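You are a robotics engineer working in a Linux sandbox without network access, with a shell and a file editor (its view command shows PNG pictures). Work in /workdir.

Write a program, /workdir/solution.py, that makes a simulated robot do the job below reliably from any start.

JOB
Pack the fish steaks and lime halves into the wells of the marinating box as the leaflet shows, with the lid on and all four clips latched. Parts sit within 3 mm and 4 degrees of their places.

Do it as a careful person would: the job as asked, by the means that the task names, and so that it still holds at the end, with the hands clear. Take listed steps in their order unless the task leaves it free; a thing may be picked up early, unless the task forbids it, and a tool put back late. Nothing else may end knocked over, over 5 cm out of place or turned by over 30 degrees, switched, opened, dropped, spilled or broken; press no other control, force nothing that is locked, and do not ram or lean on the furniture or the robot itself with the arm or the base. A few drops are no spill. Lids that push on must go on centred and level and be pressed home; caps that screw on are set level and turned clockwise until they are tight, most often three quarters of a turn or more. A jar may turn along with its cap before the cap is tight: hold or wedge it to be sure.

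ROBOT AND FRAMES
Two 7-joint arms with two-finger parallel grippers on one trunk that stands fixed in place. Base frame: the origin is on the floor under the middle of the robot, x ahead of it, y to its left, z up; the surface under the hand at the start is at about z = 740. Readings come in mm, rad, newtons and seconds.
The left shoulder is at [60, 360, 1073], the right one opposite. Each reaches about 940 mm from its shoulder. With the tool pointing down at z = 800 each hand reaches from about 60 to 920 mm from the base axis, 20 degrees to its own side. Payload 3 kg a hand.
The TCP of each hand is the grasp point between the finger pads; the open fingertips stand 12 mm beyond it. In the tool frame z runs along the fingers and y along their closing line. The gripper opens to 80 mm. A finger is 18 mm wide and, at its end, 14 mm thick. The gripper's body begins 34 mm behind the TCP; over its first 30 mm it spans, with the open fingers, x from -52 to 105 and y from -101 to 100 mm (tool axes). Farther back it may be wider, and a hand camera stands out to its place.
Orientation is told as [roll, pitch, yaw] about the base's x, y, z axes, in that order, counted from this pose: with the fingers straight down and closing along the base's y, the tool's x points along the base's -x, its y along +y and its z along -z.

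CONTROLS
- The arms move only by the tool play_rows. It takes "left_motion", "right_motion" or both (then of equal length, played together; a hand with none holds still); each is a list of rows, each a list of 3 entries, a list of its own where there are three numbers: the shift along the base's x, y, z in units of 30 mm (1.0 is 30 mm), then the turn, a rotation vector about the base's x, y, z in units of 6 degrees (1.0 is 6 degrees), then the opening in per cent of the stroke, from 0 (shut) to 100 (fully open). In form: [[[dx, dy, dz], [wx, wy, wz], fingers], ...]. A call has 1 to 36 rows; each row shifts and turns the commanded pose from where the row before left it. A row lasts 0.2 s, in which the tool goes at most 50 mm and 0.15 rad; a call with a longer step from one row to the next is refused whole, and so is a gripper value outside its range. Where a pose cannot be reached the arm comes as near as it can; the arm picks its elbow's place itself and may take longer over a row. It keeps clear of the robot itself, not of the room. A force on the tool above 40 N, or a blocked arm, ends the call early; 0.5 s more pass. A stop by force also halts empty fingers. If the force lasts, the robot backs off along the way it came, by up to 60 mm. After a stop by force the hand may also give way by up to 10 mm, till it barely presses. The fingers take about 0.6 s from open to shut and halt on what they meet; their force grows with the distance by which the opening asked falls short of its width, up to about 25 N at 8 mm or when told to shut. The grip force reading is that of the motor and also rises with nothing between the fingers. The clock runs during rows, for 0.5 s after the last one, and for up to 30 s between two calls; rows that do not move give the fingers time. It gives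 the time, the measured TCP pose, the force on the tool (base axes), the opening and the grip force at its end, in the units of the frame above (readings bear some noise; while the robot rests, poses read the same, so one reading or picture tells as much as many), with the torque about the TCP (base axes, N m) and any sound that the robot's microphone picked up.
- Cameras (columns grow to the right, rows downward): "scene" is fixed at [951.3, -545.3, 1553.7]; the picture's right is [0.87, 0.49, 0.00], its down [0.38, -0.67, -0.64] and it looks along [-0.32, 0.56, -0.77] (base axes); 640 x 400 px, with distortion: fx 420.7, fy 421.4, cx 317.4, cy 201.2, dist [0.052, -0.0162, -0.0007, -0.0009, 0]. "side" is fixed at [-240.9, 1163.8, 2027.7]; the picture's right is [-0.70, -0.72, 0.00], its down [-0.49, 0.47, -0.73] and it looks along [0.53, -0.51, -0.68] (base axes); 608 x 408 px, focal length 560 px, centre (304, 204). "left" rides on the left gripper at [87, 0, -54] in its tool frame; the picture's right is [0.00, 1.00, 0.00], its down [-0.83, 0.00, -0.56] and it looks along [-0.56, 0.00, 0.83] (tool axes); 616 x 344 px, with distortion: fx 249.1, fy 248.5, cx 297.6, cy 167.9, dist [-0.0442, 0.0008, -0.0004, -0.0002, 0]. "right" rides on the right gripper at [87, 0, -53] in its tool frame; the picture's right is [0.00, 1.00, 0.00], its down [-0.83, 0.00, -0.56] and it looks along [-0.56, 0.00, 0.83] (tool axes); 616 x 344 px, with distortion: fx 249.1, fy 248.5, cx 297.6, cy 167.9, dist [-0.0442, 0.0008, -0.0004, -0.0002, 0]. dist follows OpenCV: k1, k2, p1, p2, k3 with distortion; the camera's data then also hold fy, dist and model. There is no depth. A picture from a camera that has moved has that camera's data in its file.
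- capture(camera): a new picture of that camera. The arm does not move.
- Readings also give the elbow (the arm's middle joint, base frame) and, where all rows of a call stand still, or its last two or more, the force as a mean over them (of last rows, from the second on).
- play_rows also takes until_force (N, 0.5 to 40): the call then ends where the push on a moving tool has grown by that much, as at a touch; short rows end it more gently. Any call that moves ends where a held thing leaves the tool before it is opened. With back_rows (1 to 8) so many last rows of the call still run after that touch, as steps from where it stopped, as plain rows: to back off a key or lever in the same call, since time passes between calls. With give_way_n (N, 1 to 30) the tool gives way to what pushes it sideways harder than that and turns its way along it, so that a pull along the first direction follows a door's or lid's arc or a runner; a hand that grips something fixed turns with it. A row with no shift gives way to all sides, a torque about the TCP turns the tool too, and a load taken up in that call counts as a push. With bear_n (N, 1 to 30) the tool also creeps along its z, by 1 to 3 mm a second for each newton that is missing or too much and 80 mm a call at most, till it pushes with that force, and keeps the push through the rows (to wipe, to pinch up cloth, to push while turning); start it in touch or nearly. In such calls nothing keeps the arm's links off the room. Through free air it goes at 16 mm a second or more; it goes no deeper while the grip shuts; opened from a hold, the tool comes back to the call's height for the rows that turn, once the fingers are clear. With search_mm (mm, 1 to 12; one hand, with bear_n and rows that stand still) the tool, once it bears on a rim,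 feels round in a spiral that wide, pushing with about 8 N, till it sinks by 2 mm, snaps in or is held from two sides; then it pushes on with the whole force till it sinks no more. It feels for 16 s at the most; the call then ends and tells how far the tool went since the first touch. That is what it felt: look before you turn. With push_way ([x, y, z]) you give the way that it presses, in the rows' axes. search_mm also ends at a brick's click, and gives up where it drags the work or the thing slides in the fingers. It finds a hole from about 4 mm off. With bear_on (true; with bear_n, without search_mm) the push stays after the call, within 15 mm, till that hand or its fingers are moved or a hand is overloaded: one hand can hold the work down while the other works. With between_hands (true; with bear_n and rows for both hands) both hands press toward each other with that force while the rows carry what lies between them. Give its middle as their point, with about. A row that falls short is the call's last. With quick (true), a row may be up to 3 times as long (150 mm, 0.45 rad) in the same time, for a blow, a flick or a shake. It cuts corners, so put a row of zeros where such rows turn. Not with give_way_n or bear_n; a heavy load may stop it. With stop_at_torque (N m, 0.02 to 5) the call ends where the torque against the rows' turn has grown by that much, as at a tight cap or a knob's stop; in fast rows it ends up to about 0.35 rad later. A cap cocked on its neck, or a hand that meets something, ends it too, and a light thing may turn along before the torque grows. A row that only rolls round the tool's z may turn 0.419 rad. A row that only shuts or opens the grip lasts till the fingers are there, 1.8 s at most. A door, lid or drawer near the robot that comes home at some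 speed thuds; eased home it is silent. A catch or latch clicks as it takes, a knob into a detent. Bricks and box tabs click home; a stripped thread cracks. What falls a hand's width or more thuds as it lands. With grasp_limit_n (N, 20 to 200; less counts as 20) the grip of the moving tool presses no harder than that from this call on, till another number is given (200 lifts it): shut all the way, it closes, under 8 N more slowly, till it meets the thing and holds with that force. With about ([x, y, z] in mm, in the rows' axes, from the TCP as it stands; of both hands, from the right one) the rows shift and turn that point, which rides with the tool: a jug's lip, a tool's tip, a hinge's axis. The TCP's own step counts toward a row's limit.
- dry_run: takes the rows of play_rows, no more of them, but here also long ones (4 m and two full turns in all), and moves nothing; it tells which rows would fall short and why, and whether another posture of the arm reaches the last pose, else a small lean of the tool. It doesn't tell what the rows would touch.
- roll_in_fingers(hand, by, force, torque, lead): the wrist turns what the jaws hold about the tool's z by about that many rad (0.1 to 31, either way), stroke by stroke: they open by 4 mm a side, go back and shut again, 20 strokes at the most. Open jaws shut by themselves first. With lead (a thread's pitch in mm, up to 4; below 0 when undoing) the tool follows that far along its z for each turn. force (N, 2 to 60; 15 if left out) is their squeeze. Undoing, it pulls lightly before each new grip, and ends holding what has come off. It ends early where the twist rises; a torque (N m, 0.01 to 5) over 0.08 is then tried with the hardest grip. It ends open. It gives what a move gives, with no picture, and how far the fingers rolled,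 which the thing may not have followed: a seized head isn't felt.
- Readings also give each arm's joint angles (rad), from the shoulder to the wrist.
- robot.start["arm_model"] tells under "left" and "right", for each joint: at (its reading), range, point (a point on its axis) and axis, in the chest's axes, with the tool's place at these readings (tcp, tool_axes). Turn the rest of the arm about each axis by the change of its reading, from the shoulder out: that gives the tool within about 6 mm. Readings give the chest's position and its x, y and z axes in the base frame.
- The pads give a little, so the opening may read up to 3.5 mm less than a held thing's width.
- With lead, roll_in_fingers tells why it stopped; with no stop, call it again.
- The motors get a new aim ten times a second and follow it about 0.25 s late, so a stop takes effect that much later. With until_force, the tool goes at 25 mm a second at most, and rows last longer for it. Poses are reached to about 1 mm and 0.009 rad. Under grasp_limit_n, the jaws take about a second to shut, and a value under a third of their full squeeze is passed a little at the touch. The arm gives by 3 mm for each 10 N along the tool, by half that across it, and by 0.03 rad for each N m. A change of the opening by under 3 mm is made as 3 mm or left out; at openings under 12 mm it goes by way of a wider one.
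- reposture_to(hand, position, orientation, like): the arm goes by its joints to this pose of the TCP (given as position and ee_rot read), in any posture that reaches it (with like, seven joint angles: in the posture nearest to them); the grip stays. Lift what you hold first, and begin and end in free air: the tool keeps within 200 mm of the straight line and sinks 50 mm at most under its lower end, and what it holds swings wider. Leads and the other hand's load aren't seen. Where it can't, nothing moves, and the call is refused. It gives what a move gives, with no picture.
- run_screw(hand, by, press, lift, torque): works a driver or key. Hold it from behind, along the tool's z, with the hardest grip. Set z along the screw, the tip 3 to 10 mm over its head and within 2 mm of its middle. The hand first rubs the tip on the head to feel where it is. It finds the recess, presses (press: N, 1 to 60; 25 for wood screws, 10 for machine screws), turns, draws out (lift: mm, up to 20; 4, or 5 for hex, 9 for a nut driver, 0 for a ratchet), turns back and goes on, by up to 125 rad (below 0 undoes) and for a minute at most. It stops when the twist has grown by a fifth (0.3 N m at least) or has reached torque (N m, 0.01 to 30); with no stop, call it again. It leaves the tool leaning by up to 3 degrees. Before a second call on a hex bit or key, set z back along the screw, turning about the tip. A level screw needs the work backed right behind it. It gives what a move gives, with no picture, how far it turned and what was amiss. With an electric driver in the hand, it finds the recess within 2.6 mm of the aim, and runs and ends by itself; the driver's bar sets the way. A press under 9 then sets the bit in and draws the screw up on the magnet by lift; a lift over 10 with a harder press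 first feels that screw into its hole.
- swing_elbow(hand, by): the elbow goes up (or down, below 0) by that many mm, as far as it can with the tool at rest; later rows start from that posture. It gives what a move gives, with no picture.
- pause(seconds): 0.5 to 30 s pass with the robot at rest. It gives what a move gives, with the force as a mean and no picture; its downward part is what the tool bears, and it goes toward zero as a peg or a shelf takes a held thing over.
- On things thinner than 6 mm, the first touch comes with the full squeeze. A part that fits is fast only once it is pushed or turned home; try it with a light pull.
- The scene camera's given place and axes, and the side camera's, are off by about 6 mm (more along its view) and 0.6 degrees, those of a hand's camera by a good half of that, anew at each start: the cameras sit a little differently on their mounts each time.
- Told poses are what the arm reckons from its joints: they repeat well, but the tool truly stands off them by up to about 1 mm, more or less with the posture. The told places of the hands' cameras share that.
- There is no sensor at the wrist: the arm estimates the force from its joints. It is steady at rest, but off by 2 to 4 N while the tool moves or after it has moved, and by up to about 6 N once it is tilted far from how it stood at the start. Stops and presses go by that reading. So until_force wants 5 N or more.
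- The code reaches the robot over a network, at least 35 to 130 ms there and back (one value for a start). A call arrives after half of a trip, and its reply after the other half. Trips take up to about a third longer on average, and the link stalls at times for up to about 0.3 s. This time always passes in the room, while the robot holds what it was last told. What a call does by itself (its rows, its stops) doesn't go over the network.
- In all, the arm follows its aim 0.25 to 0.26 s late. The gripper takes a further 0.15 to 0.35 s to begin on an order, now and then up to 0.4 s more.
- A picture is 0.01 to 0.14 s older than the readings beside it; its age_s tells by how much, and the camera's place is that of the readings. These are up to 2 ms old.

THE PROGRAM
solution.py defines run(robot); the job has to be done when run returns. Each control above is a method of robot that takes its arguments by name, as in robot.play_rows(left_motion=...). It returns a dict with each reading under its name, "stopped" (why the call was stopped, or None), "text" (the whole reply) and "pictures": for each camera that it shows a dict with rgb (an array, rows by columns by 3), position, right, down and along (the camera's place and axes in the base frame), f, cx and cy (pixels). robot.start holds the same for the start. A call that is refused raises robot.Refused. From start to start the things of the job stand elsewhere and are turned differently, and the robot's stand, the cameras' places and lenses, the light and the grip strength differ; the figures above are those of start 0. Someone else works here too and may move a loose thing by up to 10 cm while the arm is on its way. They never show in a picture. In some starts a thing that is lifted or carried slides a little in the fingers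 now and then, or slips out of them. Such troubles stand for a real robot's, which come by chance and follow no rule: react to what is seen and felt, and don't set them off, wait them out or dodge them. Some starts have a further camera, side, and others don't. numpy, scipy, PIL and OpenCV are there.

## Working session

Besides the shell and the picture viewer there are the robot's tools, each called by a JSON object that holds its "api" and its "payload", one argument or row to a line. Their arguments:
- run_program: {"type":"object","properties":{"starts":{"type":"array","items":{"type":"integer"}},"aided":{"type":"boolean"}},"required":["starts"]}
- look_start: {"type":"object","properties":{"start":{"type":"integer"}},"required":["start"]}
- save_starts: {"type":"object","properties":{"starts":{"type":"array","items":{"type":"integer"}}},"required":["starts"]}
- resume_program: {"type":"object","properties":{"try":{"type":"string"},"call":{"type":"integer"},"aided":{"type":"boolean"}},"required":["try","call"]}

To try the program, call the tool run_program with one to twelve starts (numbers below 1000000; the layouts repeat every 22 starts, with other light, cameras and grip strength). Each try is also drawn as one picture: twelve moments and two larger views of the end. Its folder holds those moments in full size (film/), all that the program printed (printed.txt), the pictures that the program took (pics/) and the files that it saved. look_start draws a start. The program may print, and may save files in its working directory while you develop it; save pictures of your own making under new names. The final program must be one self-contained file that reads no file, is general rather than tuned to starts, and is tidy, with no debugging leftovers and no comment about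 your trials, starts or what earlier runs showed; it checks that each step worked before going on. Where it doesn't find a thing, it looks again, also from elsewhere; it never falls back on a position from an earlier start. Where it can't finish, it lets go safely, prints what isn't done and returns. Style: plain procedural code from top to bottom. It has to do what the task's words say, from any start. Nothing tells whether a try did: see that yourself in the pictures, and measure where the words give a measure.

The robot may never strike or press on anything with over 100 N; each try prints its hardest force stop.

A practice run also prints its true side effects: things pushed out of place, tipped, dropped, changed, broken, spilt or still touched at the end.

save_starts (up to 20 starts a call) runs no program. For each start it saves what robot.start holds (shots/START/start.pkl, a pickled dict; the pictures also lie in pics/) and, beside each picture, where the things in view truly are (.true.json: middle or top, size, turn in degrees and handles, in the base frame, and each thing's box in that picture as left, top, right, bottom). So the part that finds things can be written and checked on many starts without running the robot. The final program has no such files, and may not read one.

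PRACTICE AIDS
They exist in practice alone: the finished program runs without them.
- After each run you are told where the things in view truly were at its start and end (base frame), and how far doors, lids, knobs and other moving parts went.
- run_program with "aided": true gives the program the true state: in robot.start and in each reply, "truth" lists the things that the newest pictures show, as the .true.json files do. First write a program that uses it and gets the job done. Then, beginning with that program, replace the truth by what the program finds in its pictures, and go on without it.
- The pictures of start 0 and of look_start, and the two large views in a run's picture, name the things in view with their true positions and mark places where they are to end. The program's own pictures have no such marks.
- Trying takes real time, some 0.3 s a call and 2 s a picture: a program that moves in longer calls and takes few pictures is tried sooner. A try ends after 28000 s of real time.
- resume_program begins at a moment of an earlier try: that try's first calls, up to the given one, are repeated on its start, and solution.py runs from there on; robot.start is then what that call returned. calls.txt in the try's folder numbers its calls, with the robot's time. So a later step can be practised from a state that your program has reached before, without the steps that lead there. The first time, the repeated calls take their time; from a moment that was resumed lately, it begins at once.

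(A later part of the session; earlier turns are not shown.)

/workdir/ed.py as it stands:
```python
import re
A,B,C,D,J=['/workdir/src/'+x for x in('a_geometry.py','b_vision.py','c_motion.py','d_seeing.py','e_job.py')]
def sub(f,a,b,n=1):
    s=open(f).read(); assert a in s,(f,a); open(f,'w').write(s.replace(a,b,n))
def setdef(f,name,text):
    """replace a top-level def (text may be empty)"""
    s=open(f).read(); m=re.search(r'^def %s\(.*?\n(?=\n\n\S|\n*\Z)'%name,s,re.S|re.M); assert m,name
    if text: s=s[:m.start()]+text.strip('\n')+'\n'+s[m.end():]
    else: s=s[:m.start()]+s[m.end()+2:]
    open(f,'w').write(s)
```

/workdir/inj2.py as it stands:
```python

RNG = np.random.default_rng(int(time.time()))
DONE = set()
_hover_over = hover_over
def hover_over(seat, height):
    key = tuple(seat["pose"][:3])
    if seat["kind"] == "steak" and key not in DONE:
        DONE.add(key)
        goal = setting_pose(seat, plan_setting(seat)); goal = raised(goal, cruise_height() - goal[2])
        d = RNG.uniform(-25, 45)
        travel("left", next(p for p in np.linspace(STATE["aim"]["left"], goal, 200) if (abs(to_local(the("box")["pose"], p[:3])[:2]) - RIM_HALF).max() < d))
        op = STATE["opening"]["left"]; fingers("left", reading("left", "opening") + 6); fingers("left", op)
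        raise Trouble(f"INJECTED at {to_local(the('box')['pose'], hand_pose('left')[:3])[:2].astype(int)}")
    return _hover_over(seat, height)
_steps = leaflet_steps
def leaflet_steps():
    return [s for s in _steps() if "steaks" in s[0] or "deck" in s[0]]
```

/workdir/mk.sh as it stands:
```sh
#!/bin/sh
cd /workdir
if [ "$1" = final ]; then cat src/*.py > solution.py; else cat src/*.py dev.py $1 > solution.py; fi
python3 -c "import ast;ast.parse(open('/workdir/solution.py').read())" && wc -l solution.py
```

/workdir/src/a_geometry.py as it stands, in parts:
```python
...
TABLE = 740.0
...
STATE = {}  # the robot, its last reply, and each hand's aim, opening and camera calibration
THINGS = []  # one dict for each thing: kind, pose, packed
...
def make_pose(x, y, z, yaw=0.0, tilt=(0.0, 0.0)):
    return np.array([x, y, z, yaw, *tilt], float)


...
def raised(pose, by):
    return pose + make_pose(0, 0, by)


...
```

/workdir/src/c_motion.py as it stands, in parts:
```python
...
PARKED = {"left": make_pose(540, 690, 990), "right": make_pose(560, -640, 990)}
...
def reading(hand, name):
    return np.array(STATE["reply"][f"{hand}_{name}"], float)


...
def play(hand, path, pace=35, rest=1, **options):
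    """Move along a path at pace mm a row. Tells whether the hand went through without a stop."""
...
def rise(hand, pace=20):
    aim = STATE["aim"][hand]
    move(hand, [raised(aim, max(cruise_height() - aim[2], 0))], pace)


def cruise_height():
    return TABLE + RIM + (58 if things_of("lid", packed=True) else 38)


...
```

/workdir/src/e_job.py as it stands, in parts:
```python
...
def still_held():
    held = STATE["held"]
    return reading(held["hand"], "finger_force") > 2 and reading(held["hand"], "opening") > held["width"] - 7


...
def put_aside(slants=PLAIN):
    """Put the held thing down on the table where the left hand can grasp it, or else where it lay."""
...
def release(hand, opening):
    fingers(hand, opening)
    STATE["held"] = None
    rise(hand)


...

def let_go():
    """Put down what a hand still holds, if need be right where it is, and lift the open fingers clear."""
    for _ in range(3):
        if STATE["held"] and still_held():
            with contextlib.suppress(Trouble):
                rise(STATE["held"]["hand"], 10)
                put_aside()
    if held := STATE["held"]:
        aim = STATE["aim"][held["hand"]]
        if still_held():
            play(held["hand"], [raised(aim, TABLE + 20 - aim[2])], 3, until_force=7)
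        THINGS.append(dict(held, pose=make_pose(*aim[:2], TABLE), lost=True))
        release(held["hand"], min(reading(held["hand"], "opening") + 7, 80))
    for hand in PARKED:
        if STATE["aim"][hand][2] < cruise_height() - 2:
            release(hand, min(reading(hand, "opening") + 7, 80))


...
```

```bash
cd /workdir && python3 - <<'E'
exec(open('ed.py').read())
setdef(J,'let_go','''
def let_go():
    """Put down what a hand still holds, if need be right where it is, and lift the open fingers clear."""
    for _ in range(3):
        if STATE["held"] and still_held():
            with contextlib.suppress(Trouble, STATE["robot"].Refused):
                rise(STATE["held"]["hand"], 10)
                put_aside()
    if held := STATE["held"]:
        aim = STATE["aim"][held["hand"]]
        if still_held():
            play(held["hand"], [raised(aim, TABLE + 20 - aim[2])], 3, until_force=7)
        THINGS.append(dict(held, pose=make_pose(*aim[:2], TABLE), lost=True))
    for hand in PARKED:
        if STATE["aim"][hand][2] < cruise_height() - 2 or (held and held["hand"] == hand):
            release(hand, min(reading(hand, "opening") + 7, 80))
''')
s=open('inj2.py').read()
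s=s.replace('RNG.uniform(-25, 45)','RNG.choice([RNG.uniform(-16, -2), RNG.uniform(2, 22), RNG.uniform(2, 22)])').replace('if "steaks" in s[0] or "deck" in s[0]','if "lower" in s[0]')
s+='''
_loose = loose
def loose(kind):
    assert DEV["n"] < 560
    return _loose(kind)
'''
open('inj4.py','w').write(s)
E
./mk.sh inj4.py; python3 chk.py
```

```text
1677 solution.py
unused set()
unused local fit {'unknown'}
```

{"api": "run_program", "payload": {
  "starts": [53,54,55,58],
  "aided": true
}}

```text
start 53: the program ran to its end; ended at 1277 s after 579 calls; force stops 0; side effects: none; picture: runs/049_start53/film.png
truly, at the start (base frame, mm): steel marinating box middle [742.0, 191.0, 773.0], turned -168.0 degrees; white upper deck middle [604.0, 485.0, 755.0], turned -173.0 degrees; clear box lid middle [859.0, 515.0, 756.0], turned -95.0 degrees; turmeric rubbed fish steak middle [711.0, -2.0, 749.0], turned 128.0 degrees; turmeric rubbed fish steak middle [517.0, -189.0, 751.0], turned -70.0 degrees; turmeric rubbed fish steak middle [686.0, -311.0, 750.0], turned -154.0 degrees; turmeric rubbed fish steak middle [607.0, -82.0, 751.0], turned -151.0 degrees; turmeric rubbed fish steak middle [783.0, -184.0, 751.0], turned 61.0 degrees; turmeric rubbed fish steak middle [578.0, -304.0, 750.0], turned -22.0 degrees; turmeric rubbed fish steak middle [888.0, -167.0, 749.0], turned 166.0 degrees; turmeric rubbed fish steak middle [791.0, -298.0, 751.0], turned 163.0 degrees; lime half middle [528.0, 137.0, 754.0], turned -100.0 degrees; lime half middle [516.0, 70.0, 754.0], turned -100.0 degrees; right box clip middle [588.0, 159.0, 781.0], turned to 70.0 degrees (shut 0.0, open 70.0); front box clip middle [717.0, 310.0, 781.0], turned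 to 70.0 degrees (shut 0.0, open 70.0); steel fish board middle [660.0, -175.0, 741.0], turned -90.0 degrees
truly, at the end (base frame, mm): steel marinating box middle [741.0, 191.0, 773.0], turned -168.0 degrees; white upper deck middle [604.0, 485.0, 755.0], turned -173.0 degrees; clear box lid middle [859.0, 515.0, 756.0], turned -95.0 degrees; turmeric rubbed fish steak middle [711.0, -2.0, 749.0], turned 128.0 degrees; turmeric rubbed fish steak middle [822.0, 163.0, 755.0], turned 12.0 degrees; turmeric rubbed fish steak middle [664.0, 143.0, 759.0], turned -172.0 degrees; turmeric rubbed fish steak middle [803.0, 247.0, 755.0], turned -168.0 degrees; turmeric rubbed fish steak middle [661.0, 218.0, 755.0], turned 12.0 degrees; turmeric rubbed fish steak middle [579.0, 85.0, 749.0], turned -97.0 degrees; turmeric rubbed fish steak middle [888.0, -167.0, 749.0], turned 166.0 degrees; turmeric rubbed fish steak middle [791.0, -298.0, 751.0], turned 163.0 degrees; lime half middle [528.0, 137.0, 754.0], turned -100.0 degrees; lime half middle [516.0, 70.0, 754.0], turned -100.0 degrees; back box clip middle [765.0, 71.0, 781.0], turned to 70.0 degrees (shut 0.0, open 70.0); right box clip middle [587.0, 159.0, 781.0], turned to 70.0 degrees (shut 0.0, open 70.0); left box clip middle [894.0, 222.0, 781.0], turned to 70.0 degrees (shut 0.0, open 70.0)
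truly, parts that move: right box clip turns from 0 (shut) to 70 (open) degrees: 70 at the start, 70 to 70 on the way, 70 at the end; front box clip turns from 0 (shut) to 70 (open) degrees: 70 at the start, 70 to 70 on the way, 70 at the end; back box clip turns from 0 (shut) to 70 (open) degrees: 70 at the start, 70 to 70 on the way, 70 at the end; left box clip turns from 0 (shut) to 70 (open) degrees: 70 at the start, 70 to 70 on the way, 70 at the end
[56] Trouble with the lower steaks: INJECTED at [-52 -92]
[118] Trouble with the lower steaks: INJECTED at [ -18 -110]
[201] Trouble with the lower steaks: INJECTED at [-130  -89]
[287] Trouble with the lower steaks: INJECTED at [-90 -81]
[348] Trouble with the lower steaks: the steak does not sit in its place
Traceback (most recent call last):
  File "solution.py", line 1649, in run
    _run(Spy(robot))
    ~~~~^^^^^^^^^^^^
  File "solution.py", line 1546, in run
    carry_out(*steps[0])
    ~~~~~~~~~^^^^^^^^^^^
  File "solution.py", line 1533, in carry_out
    work(items)
    ~~~~^^^^^^^
  File "solution.py", line 1373, in pack
    fetch(free)
    ~~~~~^^^^^^
  File "solution.py", line 1214, in fetch
    things = loose(kind)
  File "solution.py", line 1676, in loose
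    assert DEV["n"] < 560
           ^^^^^^^^^^^^^^
AssertionError

start 54: the program ran to its end; ended at 895 s after 394 calls; force stops 0; side effects: none; picture: runs/049_start54/film.png
truly, at the start (base frame, mm): steel marinating box middle [695.0, 225.0, 773.0], turned -107.0 degrees; white upper deck middle [564.0, 573.0, 755.0], turned -98.0 degrees; clear box lid middle [824.0, 601.0, 756.0], turned -92.0 degrees; turmeric rubbed fish steak middle [521.0, -207.0, 751.0], turned 115.0 degrees; turmeric rubbed fish steak middle [435.0, -247.0, 750.0], turned 82.0 degrees; turmeric rubbed fish steak middle [666.0, -287.0, 749.0], turned 136.0 degrees; turmeric rubbed fish steak middle [628.0, -106.0, 751.0], turned -125.0 degrees; turmeric rubbed fish steak middle [795.0, -38.0, 750.0], turned -106.0 degrees; turmeric rubbed fish steak middle [903.0, -132.0, 749.0], turned -87.0 degrees; turmeric rubbed fish steak middle [716.0, -14.0, 751.0], turned 81.0 degrees; turmeric rubbed fish steak middle [511.0, -99.0, 751.0], turned -90.0 degrees; lime half middle [510.0, 132.0, 754.0], turned -92.0 degrees; lime half middle [507.0, 64.0, 754.0], turned -92.0 degrees; steel fish board middle [610.0, -125.0, 741.0], turned -90.0 degrees; front box clip middle [578.0, 261.0, 781.0], turned to 70.0 degrees (shut 0.0, open 70.0); right box clip middle [649.0, 75.0, 781.0], turned to 70.0 degrees (shut 0.0, open 70.0)
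truly, at the end (base frame, mm): steel marinating box middle [695.0, 225.0, 773.0], turned -107.0 degrees; white upper deck middle [564.0, 573.0, 755.0], turned -98.0 degrees; clear box lid middle [824.0, 601.0, 756.0], turned -92.0 degrees; turmeric rubbed fish steak middle [675.0, 307.0, 755.0], turned -106.0 degrees; turmeric rubbed fish steak middle [757.0, 283.0, 755.0], turned -107.0 degrees; turmeric rubbed fish steak middle [714.0, 142.0, 755.0], turned -109.0 degrees; turmeric rubbed fish steak middle [698.0, 47.0, 749.0], turned 13.0 degrees; turmeric rubbed fish steak middle [795.0, -38.0, 750.0], turned -106.0 degrees; turmeric rubbed fish steak middle [903.0, -132.0, 749.0], turned -87.0 degrees; turmeric rubbed fish steak middle [632.0, 168.0, 755.0], turned 73.0 degrees; turmeric rubbed fish steak middle [587.0, 66.0, 749.0], turned -42.0 degrees; lime half middle [510.0, 132.0, 754.0], turned -92.0 degrees; lime half middle [507.0, 64.0, 754.0], turned -92.0 degrees; left box clip middle [740.0, 375.0, 781.0], turned to 70.0 degrees (shut 0.0, open 70.0)
truly, parts that move: front box clip turns from 0 (shut) to 70 (open) degrees: 70 at the start, 70 to 70 on the way, 70 at the end; right box clip turns from 0 (shut) to 70 (open) degrees: 70 at the start, 70 to 70 on the way, 70 at the end; left box clip turns from 0 (shut) to 70 (open) degrees: 70 at the start, 70 to 70 on the way, 70 at the end; back box clip turns from 0 (shut) to 70 (open) degrees: 70 at the start, 70 to 70 on the way, 70 at the end
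[55] Trouble with the lower steaks: INJECTED at [-128   60]
[103] Trouble with the lower steaks: INJECTED at [-145  -36]
[189] Trouble with the lower steaks: INJECTED at [-129    1]
[279] Trouble with the lower steaks: INJECTED at [-115  -38]
[337] Trouble with the lower steaks: the steak does not sit in its place

start 55: the program ran to its end; ended at 1238 s after 600 calls; force stops 0; side effects: none; picture: runs/049_start55/film.png
truly, at the start (base frame, mm): steel marinating box middle [646.0, 192.0, 773.0], turned -23.0 degrees; white upper deck middle [472.0, 512.0, 755.0], turned -91.0 degrees; clear box lid middle [832.0, 526.0, 756.0], turned 69.0 degrees; turmeric rubbed fish steak middle [423.0, -131.0, 751.0], turned -174.0 degrees; turmeric rubbed fish steak middle [378.0, -254.0, 750.0], turned 81.0 degrees; turmeric rubbed fish steak middle [517.0, 6.0, 750.0], turned 1.0 degrees; turmeric rubbed fish steak middle [520.0, -180.0, 751.0], turned -98.0 degrees; turmeric rubbed fish steak middle [677.0, -300.0, 749.0], turned 155.0 degrees; turmeric rubbed fish steak middle [600.0, -181.0, 751.0], turned -95.0 degrees; turmeric rubbed fish steak middle [715.0, -6.0, 751.0], turned 77.0 degrees; turmeric rubbed fish steak middle [768.0, -124.0, 749.0], turned -117.0 degrees; lime half middle [439.0, 176.0, 754.0], turned -90.0 degrees; lime half middle [439.0, 108.0, 754.0], turned -90.0 degrees; left box clip middle [501.0, 253.0, 781.0], turned to 70.0 degrees (shut 0.0, open 70.0); front box clip middle [599.0, 80.0, 781.0], turned to 70.0 degrees (shut 0.0, open 70.0); back box clip middle [693.0, 304.0, 781.0], turned to 70.0 degrees (shut 0.0, open 70.0)
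truly, at the end (base frame, mm): steel marinating box middle [646.0, 192.0, 773.0], turned -23.0 degrees; white upper deck middle [472.0, 512.0, 755.0], turned -91.0 degrees; clear box lid middle [832.0, 526.0, 756.0], turned 69.0 degrees; turmeric rubbed fish steak middle [562.0, 181.0, 755.0], turned 157.0 degrees; turmeric rubbed fish steak middle [695.0, 124.0, 755.0], turned 156.0 degrees; turmeric rubbed fish steak middle [521.0, 44.0, 749.0], turned -49.0 degrees; turmeric rubbed fish steak middle [595.0, 260.0, 755.0], turned -22.0 degrees; turmeric rubbed fish steak middle [601.0, -179.0, 751.0], turned 155.0 degrees; turmeric rubbed fish steak middle [659.0, 35.0, 749.0], turned -7.0 degrees; turmeric rubbed fish steak middle [715.0, -6.0, 751.0], turned 77.0 degrees; turmeric rubbed fish steak middle [725.0, 147.0, 768.0], turned 25.0 degrees; lime half middle [439.0, 176.0, 754.0], turned -90.0 degrees; lime half middle [439.0, 108.0, 754.0], turned -90.0 degrees; steel fish board middle [560.0, -125.0, 741.0], turned -90.0 degrees; front box clip middle [599.0, 80.0, 781.0], turned to 70.0 degrees (shut 0.0, open 70.0); right box clip middle [791.0, 131.0, 781.0], turned to 70.0 degrees (shut 0.0, open 70.0)
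truly, parts that move: left box clip turns from 0 (shut) to 70 (open) degrees: 70 at the start, 70 to 70 on the way, 70 at the end; front box clip turns from 0 (shut) to 70 (open) degrees: 70 at the start, 70 to 70 on the way, 70 at the end; back box clip turns from 0 (shut) to 70 (open) degrees: 70 at the start, 70 to 70 on the way, 70 at the end; right box clip turns from 0 (shut) to 70 (open) degrees: 70 at the start, 70 to 70 on the way, 70 at the end
[55] Trouble with the lower steaks: INJECTED at [66 94]
[101] Trouble with the lower steaks: INJECTED at [ 37 111]
[116] Trouble with the lower steaks: the fingertips felt nothing to slide
[228] Trouble with the lower steaks: no steak could be picked up
[271] Trouble with the lower steaks: stopped in row 5 (left hand): the held thing left the tool; the commanded 
[368] Trouble with the lower steaks: no steak could be picked up
[452] Trouble with the lower steaks: INJECTED at [-78  94]
[542] Trouble with the lower steaks: INJECTED at [-102   81]
Traceback (most recent call last):
  File "solution.py", line 1649, in run
    _run(Spy(robot))
    ~~~~^^^^^^^^^^^^
  File "solution.py", line 1546, in run
    carry_out(*steps[0])
    ~~~~~~~~~^^^^^^^^^^^
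  File "solution.py", line 1533, in carry_out
    work(items)
    ~~~~^^^^^^^
  File "solution.py", line 1373, in pack
    fetch(free)
    ~~~~~^^^^^^
  File "solution.py", line 1214, in fetch
    things = loose(kind)
  File "solution.py", line 1676, in loose
    assert DEV["n"] < 560
           ^^^^^^^^^^^^^^
AssertionError

start 58: the program ran to its end; ended at 493 s after 190 calls; force stops 0; side effects: none; picture: runs/049_start58/film.png
truly, at the start (base frame, mm): steel marinating box middle [639.0, 269.0, 773.0], turned 93.0 degrees; white upper deck middle [551.0, 596.0, 755.0], turned -90.0 degrees; clear box lid middle [850.0, 618.0, 756.0], turned -51.0 degrees; turmeric rubbed fish steak middle [742.0, 56.0, 750.0], turned -158.0 degrees; turmeric rubbed fish steak middle [475.0, -42.0, 751.0], turned 122.0 degrees; turmeric rubbed fish steak middle [563.0, 4.0, 751.0], turned 81.0 degrees; turmeric rubbed fish steak middle [501.0, -267.0, 749.0], turned -179.0 degrees; turmeric rubbed fish steak middle [650.0, -18.0, 751.0], turned -81.0 degrees; turmeric rubbed fish steak middle [627.0, -209.0, 750.0], turned 53.0 degrees; turmeric rubbed fish steak middle [737.0, -146.0, 751.0], turned 10.0 degrees; turmeric rubbed fish steak middle [841.0, -77.0, 749.0], turned -80.0 degrees; lime half middle [477.0, 241.0, 754.0], turned -98.0 degrees; lime half middle [468.0, 174.0, 754.0], turned -98.0 degrees; back box clip middle [517.0, 261.0, 781.0], turned to 70.0 degrees (shut 0.0, open 70.0); right box clip middle [629.0, 425.0, 781.0], turned to 70.0 degrees (shut 0.0, open 70.0); small steel dish middle [473.0, 208.0, 744.0], turned -98.0 degrees
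truly, at the end (base frame, mm): steel marinating box middle [639.0, 269.0, 773.0], turned 93.0 degrees; white upper deck middle [551.0, 596.0, 755.0], turned -90.0 degrees; clear box lid middle [850.0, 618.0, 756.0], turned -51.0 degrees; turmeric rubbed fish steak middle [742.0, 56.0, 750.0], turned -158.0 degrees; turmeric rubbed fish steak middle [506.0, 205.0, 757.0], turned -48.0 degrees; turmeric rubbed fish steak middle [563.0, 4.0, 751.0], turned 81.0 degrees; turmeric rubbed fish steak middle [501.0, -267.0, 749.0], turned -179.0 degrees; turmeric rubbed fish steak middle [650.0, -18.0, 751.0], turned -81.0 degrees; turmeric rubbed fish steak middle [627.0, -210.0, 750.0], turned 53.0 degrees; turmeric rubbed fish steak middle [737.0, -146.0, 751.0], turned 10.0 degrees; turmeric rubbed fish steak middle [841.0, -77.0, 749.0], turned -80.0 degrees; lime half middle [463.0, 246.0, 757.0], turned -91.0 degrees; lime half middle [468.0, 171.0, 754.0], turned -98.0 degrees; right box clip middle [629.0, 425.0, 781.0], turned to 70.0 degrees (shut 0.0, open 70.0)
truly, parts that move: back box clip turns from 0 (shut) to 70 (open) degrees: 70 at the start, 70 to 70 on the way, 70 at the end; right box clip turns from 0 (shut) to 70 (open) degrees: 70 at the start, 70 to 70 on the way, 70 at the end; left box clip turns from 0 (shut) to 70 (open) degrees: 70 at the start, 70 to 70 on the way, 70 at the end; front box clip turns from 0 (shut) to 70 (open) degrees: 70 at the start, 70 to 70 on the way, 70 at the end
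[62] Trouble with the lower steaks: INJECTED at [-68  93]
[74] Trouble with the lower steaks: the steak lies out of reach
[188] Giving up: too many troubles with the lower steaks. Not done: the lower steaks
```

```bash
cd /workdir; cat > st.sh <<'E'
#!/bin/sh
grep -h "PRINT\|FALLEN\|slide \(topple\|slide_free\)\|pick fetch\|RESULT" runs/$1/log.txt | awk -F'[][]' -v a=$2 -v b=$3 '$2>=a && $2<=b' | grep -v "slide.*stopped in" | sed -E 's/ +/ /g; s/\.[0-9]+([], ])/\1/g; s/Trouble with the//; s/ op .*//; s/,//g' | cut -c1-110
E
chmod +x st.sh; sed -i 's/s\/\\.\[0-9\]+(\[\], \])\/\\1\/g/s\/\\.[0-9]([], ])\/\\1\/g/' st.sh; ./st.sh 049_start53 287 470; echo; ./st.sh 049_start55 101 200;  ./st.sh 049_start55 260 330; echo; ./st.sh 049_start58 60 80
```

```text
[287] PRINT  lower steaks: INJECTED at [-90 -81]
[299] FALLEN steak 0.57 [657 138 764 18 -11 2] ERR [-6 -2 13] 10 tilt 171.0
[301] RESULT steak(-73-436) est [-11 10 0. -2 0. 0. ] true [-13 12 4. ] -4 tilt 171 True
[308] RESULT steak(-73-436) est [-11 12 0. -7 0. 0. ] true [-13 12. 4. ] -4 tilt 171 True
[317] RESULT steak(-73-436) est [-11 11 0. -5 0. 0. ] true [-13 11 4. ] -4 tilt 171 True
[325] RESULT steak(-73-436) est [-11 11 0. -3 0. 0. ] true [-13 12. 4. ] -4 tilt 171 True
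[333] RESULT steak(-73-436) est [-11 11 0. -5 0. 0. ] true [-13 12. 4. ] -4 tilt 171 True
[341] RESULT steak(-73-436) est [-11 11 0. -3 0. 0. ] true [-13 12. 4. ] -4 tilt 171 True
[348] PRINT  lower steaks: the steak does not sit in its place
[358] FALLEN steak 0.61 [663 143 746 17 -4 13] ERR [ 1 0 -3] 9 tilt 171.0
[360] RESULT steak(-73-436) est [-12. 11 0. -5 0. 0. ] true [-12 11 4. ] -4 tilt 171 True
[368] RESULT steak(-73-436) est [-11 11. 0. -4 0. 0. ] true [-12 11 4. ] -4 tilt 171 True
[376] RESULT steak(-73-436) est [-11 11 0. -5. 0. 0. ] true [-12 11 4. ] -4 tilt 171 True
[384] RESULT steak(-73-436) est [-11 11. 0. -3 0. 0. ] true [-12 11 4. ] -4 tilt 171 True
[392] RESULT steak(-73-436) est [-11 11 0. -4 0. 0. ] true [-12 11 4. ] -4 tilt 171 True
[400] RESULT steak(-73-436) est [-11 11 0. -5 0. 0. ] true [-12 11 4. ] -4 tilt 171 True
[406] PRINT  lower steaks: the steak does not sit in its place
[416] FALLEN steak 0.60 [659 145 748 -6 6 5] ERR [-4. 1. -1] -14 tilt 171.0
[418] RESULT steak(-73-436) est [-11 10 0. -3 0. 0. ] true [-12 11 4. ] -4 tilt 171 True
[425] RESULT steak(-73-436) est [-11 11 0. -4. 0. 0. ] true [-12 11 4. ] -4 tilt 171 True
[432] RESULT steak(-73-436) est [-11 10 0. -3 0. 0. ] true [-12 11 4. ] -4 tilt 171 True
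[440] RESULT steak(-73-436) est [-11 10 0. -3 0. 0. ] true [-12 11 4. ] -4 tilt 171 True
[448] RESULT steak(-73-436) est [-11 10 0. -3 0. 0. ] true [-12 11 4. ] -4 tilt 171 True
[456] RESULT steak(-73-436) est [-11 10 0. -3 0. 0. ] true [-12 11 4. ] -4 tilt 171 True
[462] PRINT  lower steaks: the steak does not sit in its place

[101] PRINT  lower steaks: INJECTED at [ 37 111]
[113] FALLEN steak 0.79 [566 116 778 26 66 -31] ERR [ 1 2 -1] 33 tilt 68.0
[116] slide topple l 34 [578 105 806] [ 0 0 -100] F [-1 -0 2]
[116] PRINT  lower steaks: the fingertips felt nothing to slide
[128] FALLEN steak 0.64 [556 124 763 46 91 -29] ERR [-1 4 -2] 66 tilt 90.0
[133] slide topple l 17 [545 68 799] [ -0 0 -99] F [-1 1 -0]
[142] FALLEN steak 0.61 [552 118 763 22 80 -28] ERR [-5 0 0] 42 tilt 90.0
[147] slide topple l 17 [547 64 795] [ -0 0. -100. ] F [-1 2 0]
[156] FALLEN steak 0.56 [549 96. 749 -34 -16 7] ERR [-3 0 -2] 2 tilt 148.0
[161] slide slide_free l 31 [567 -12 786] [ 4 2. -20. ] F [-0 1 1]
[170] FALLEN steak 0.83 [568 -2 747 -35 3 22] ERR [ 1 -3 -6] 1 tilt 158.0
[174] pick fetch l 7 [575 -0 775] [-14. 30 -38] F [-0 0 0]
[194] FALLEN steak 0.81 [558 -16. 751 -65 19 4] ERR [-0. -0. -1] 1 tilt 163.0
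[197] pick fetch l 7 [559 -22 773] [ 2. 18 -67. ] F [-0 1 1]
[266] FALLEN steak 0.84 [557 -17 747 -66 18 7] ERR [-0 -1 -4] -1 tilt 165.0
[268] pick fetch l 8 [559 -22 771] [ -0 16 -65. ] F [-1 0 0]
[271] PRINT  lower steaks: the left hand was stopped on its way: stopped in row 5 (left hand): the held thing 
[283] FALLEN steak 0.80 [561 -18 746 -60 13 13] ERR [ 0 -2 -4] 4 tilt 165.0
[286] pick fetch l 7 [565 -20 771] [ -5 15 -63] F [-0 1 1]
[307] FALLEN steak 0.83 [559 -17 748 116 14 5] ERR [ 0 0 -2] 1 tilt 166.0
[311] pick fetch l 7 [561 -22 771] [ 0. 15 -65] F [-2 3 -0]
[330] FALLEN steak 0.82 [560 -18 747 -65 18 6] ERR [ 0 -1 -2] 0 tilt 166.0

[62] PRINT  lower steaks: INJECTED at [-68 93]
[74] FALLEN steak 0.77 [508. 217. 743 -49 2 -2] ERR [-0 0 -4] -1 tilt 175.0
[74] PRINT  lower steaks: the steak lies out of reach
```

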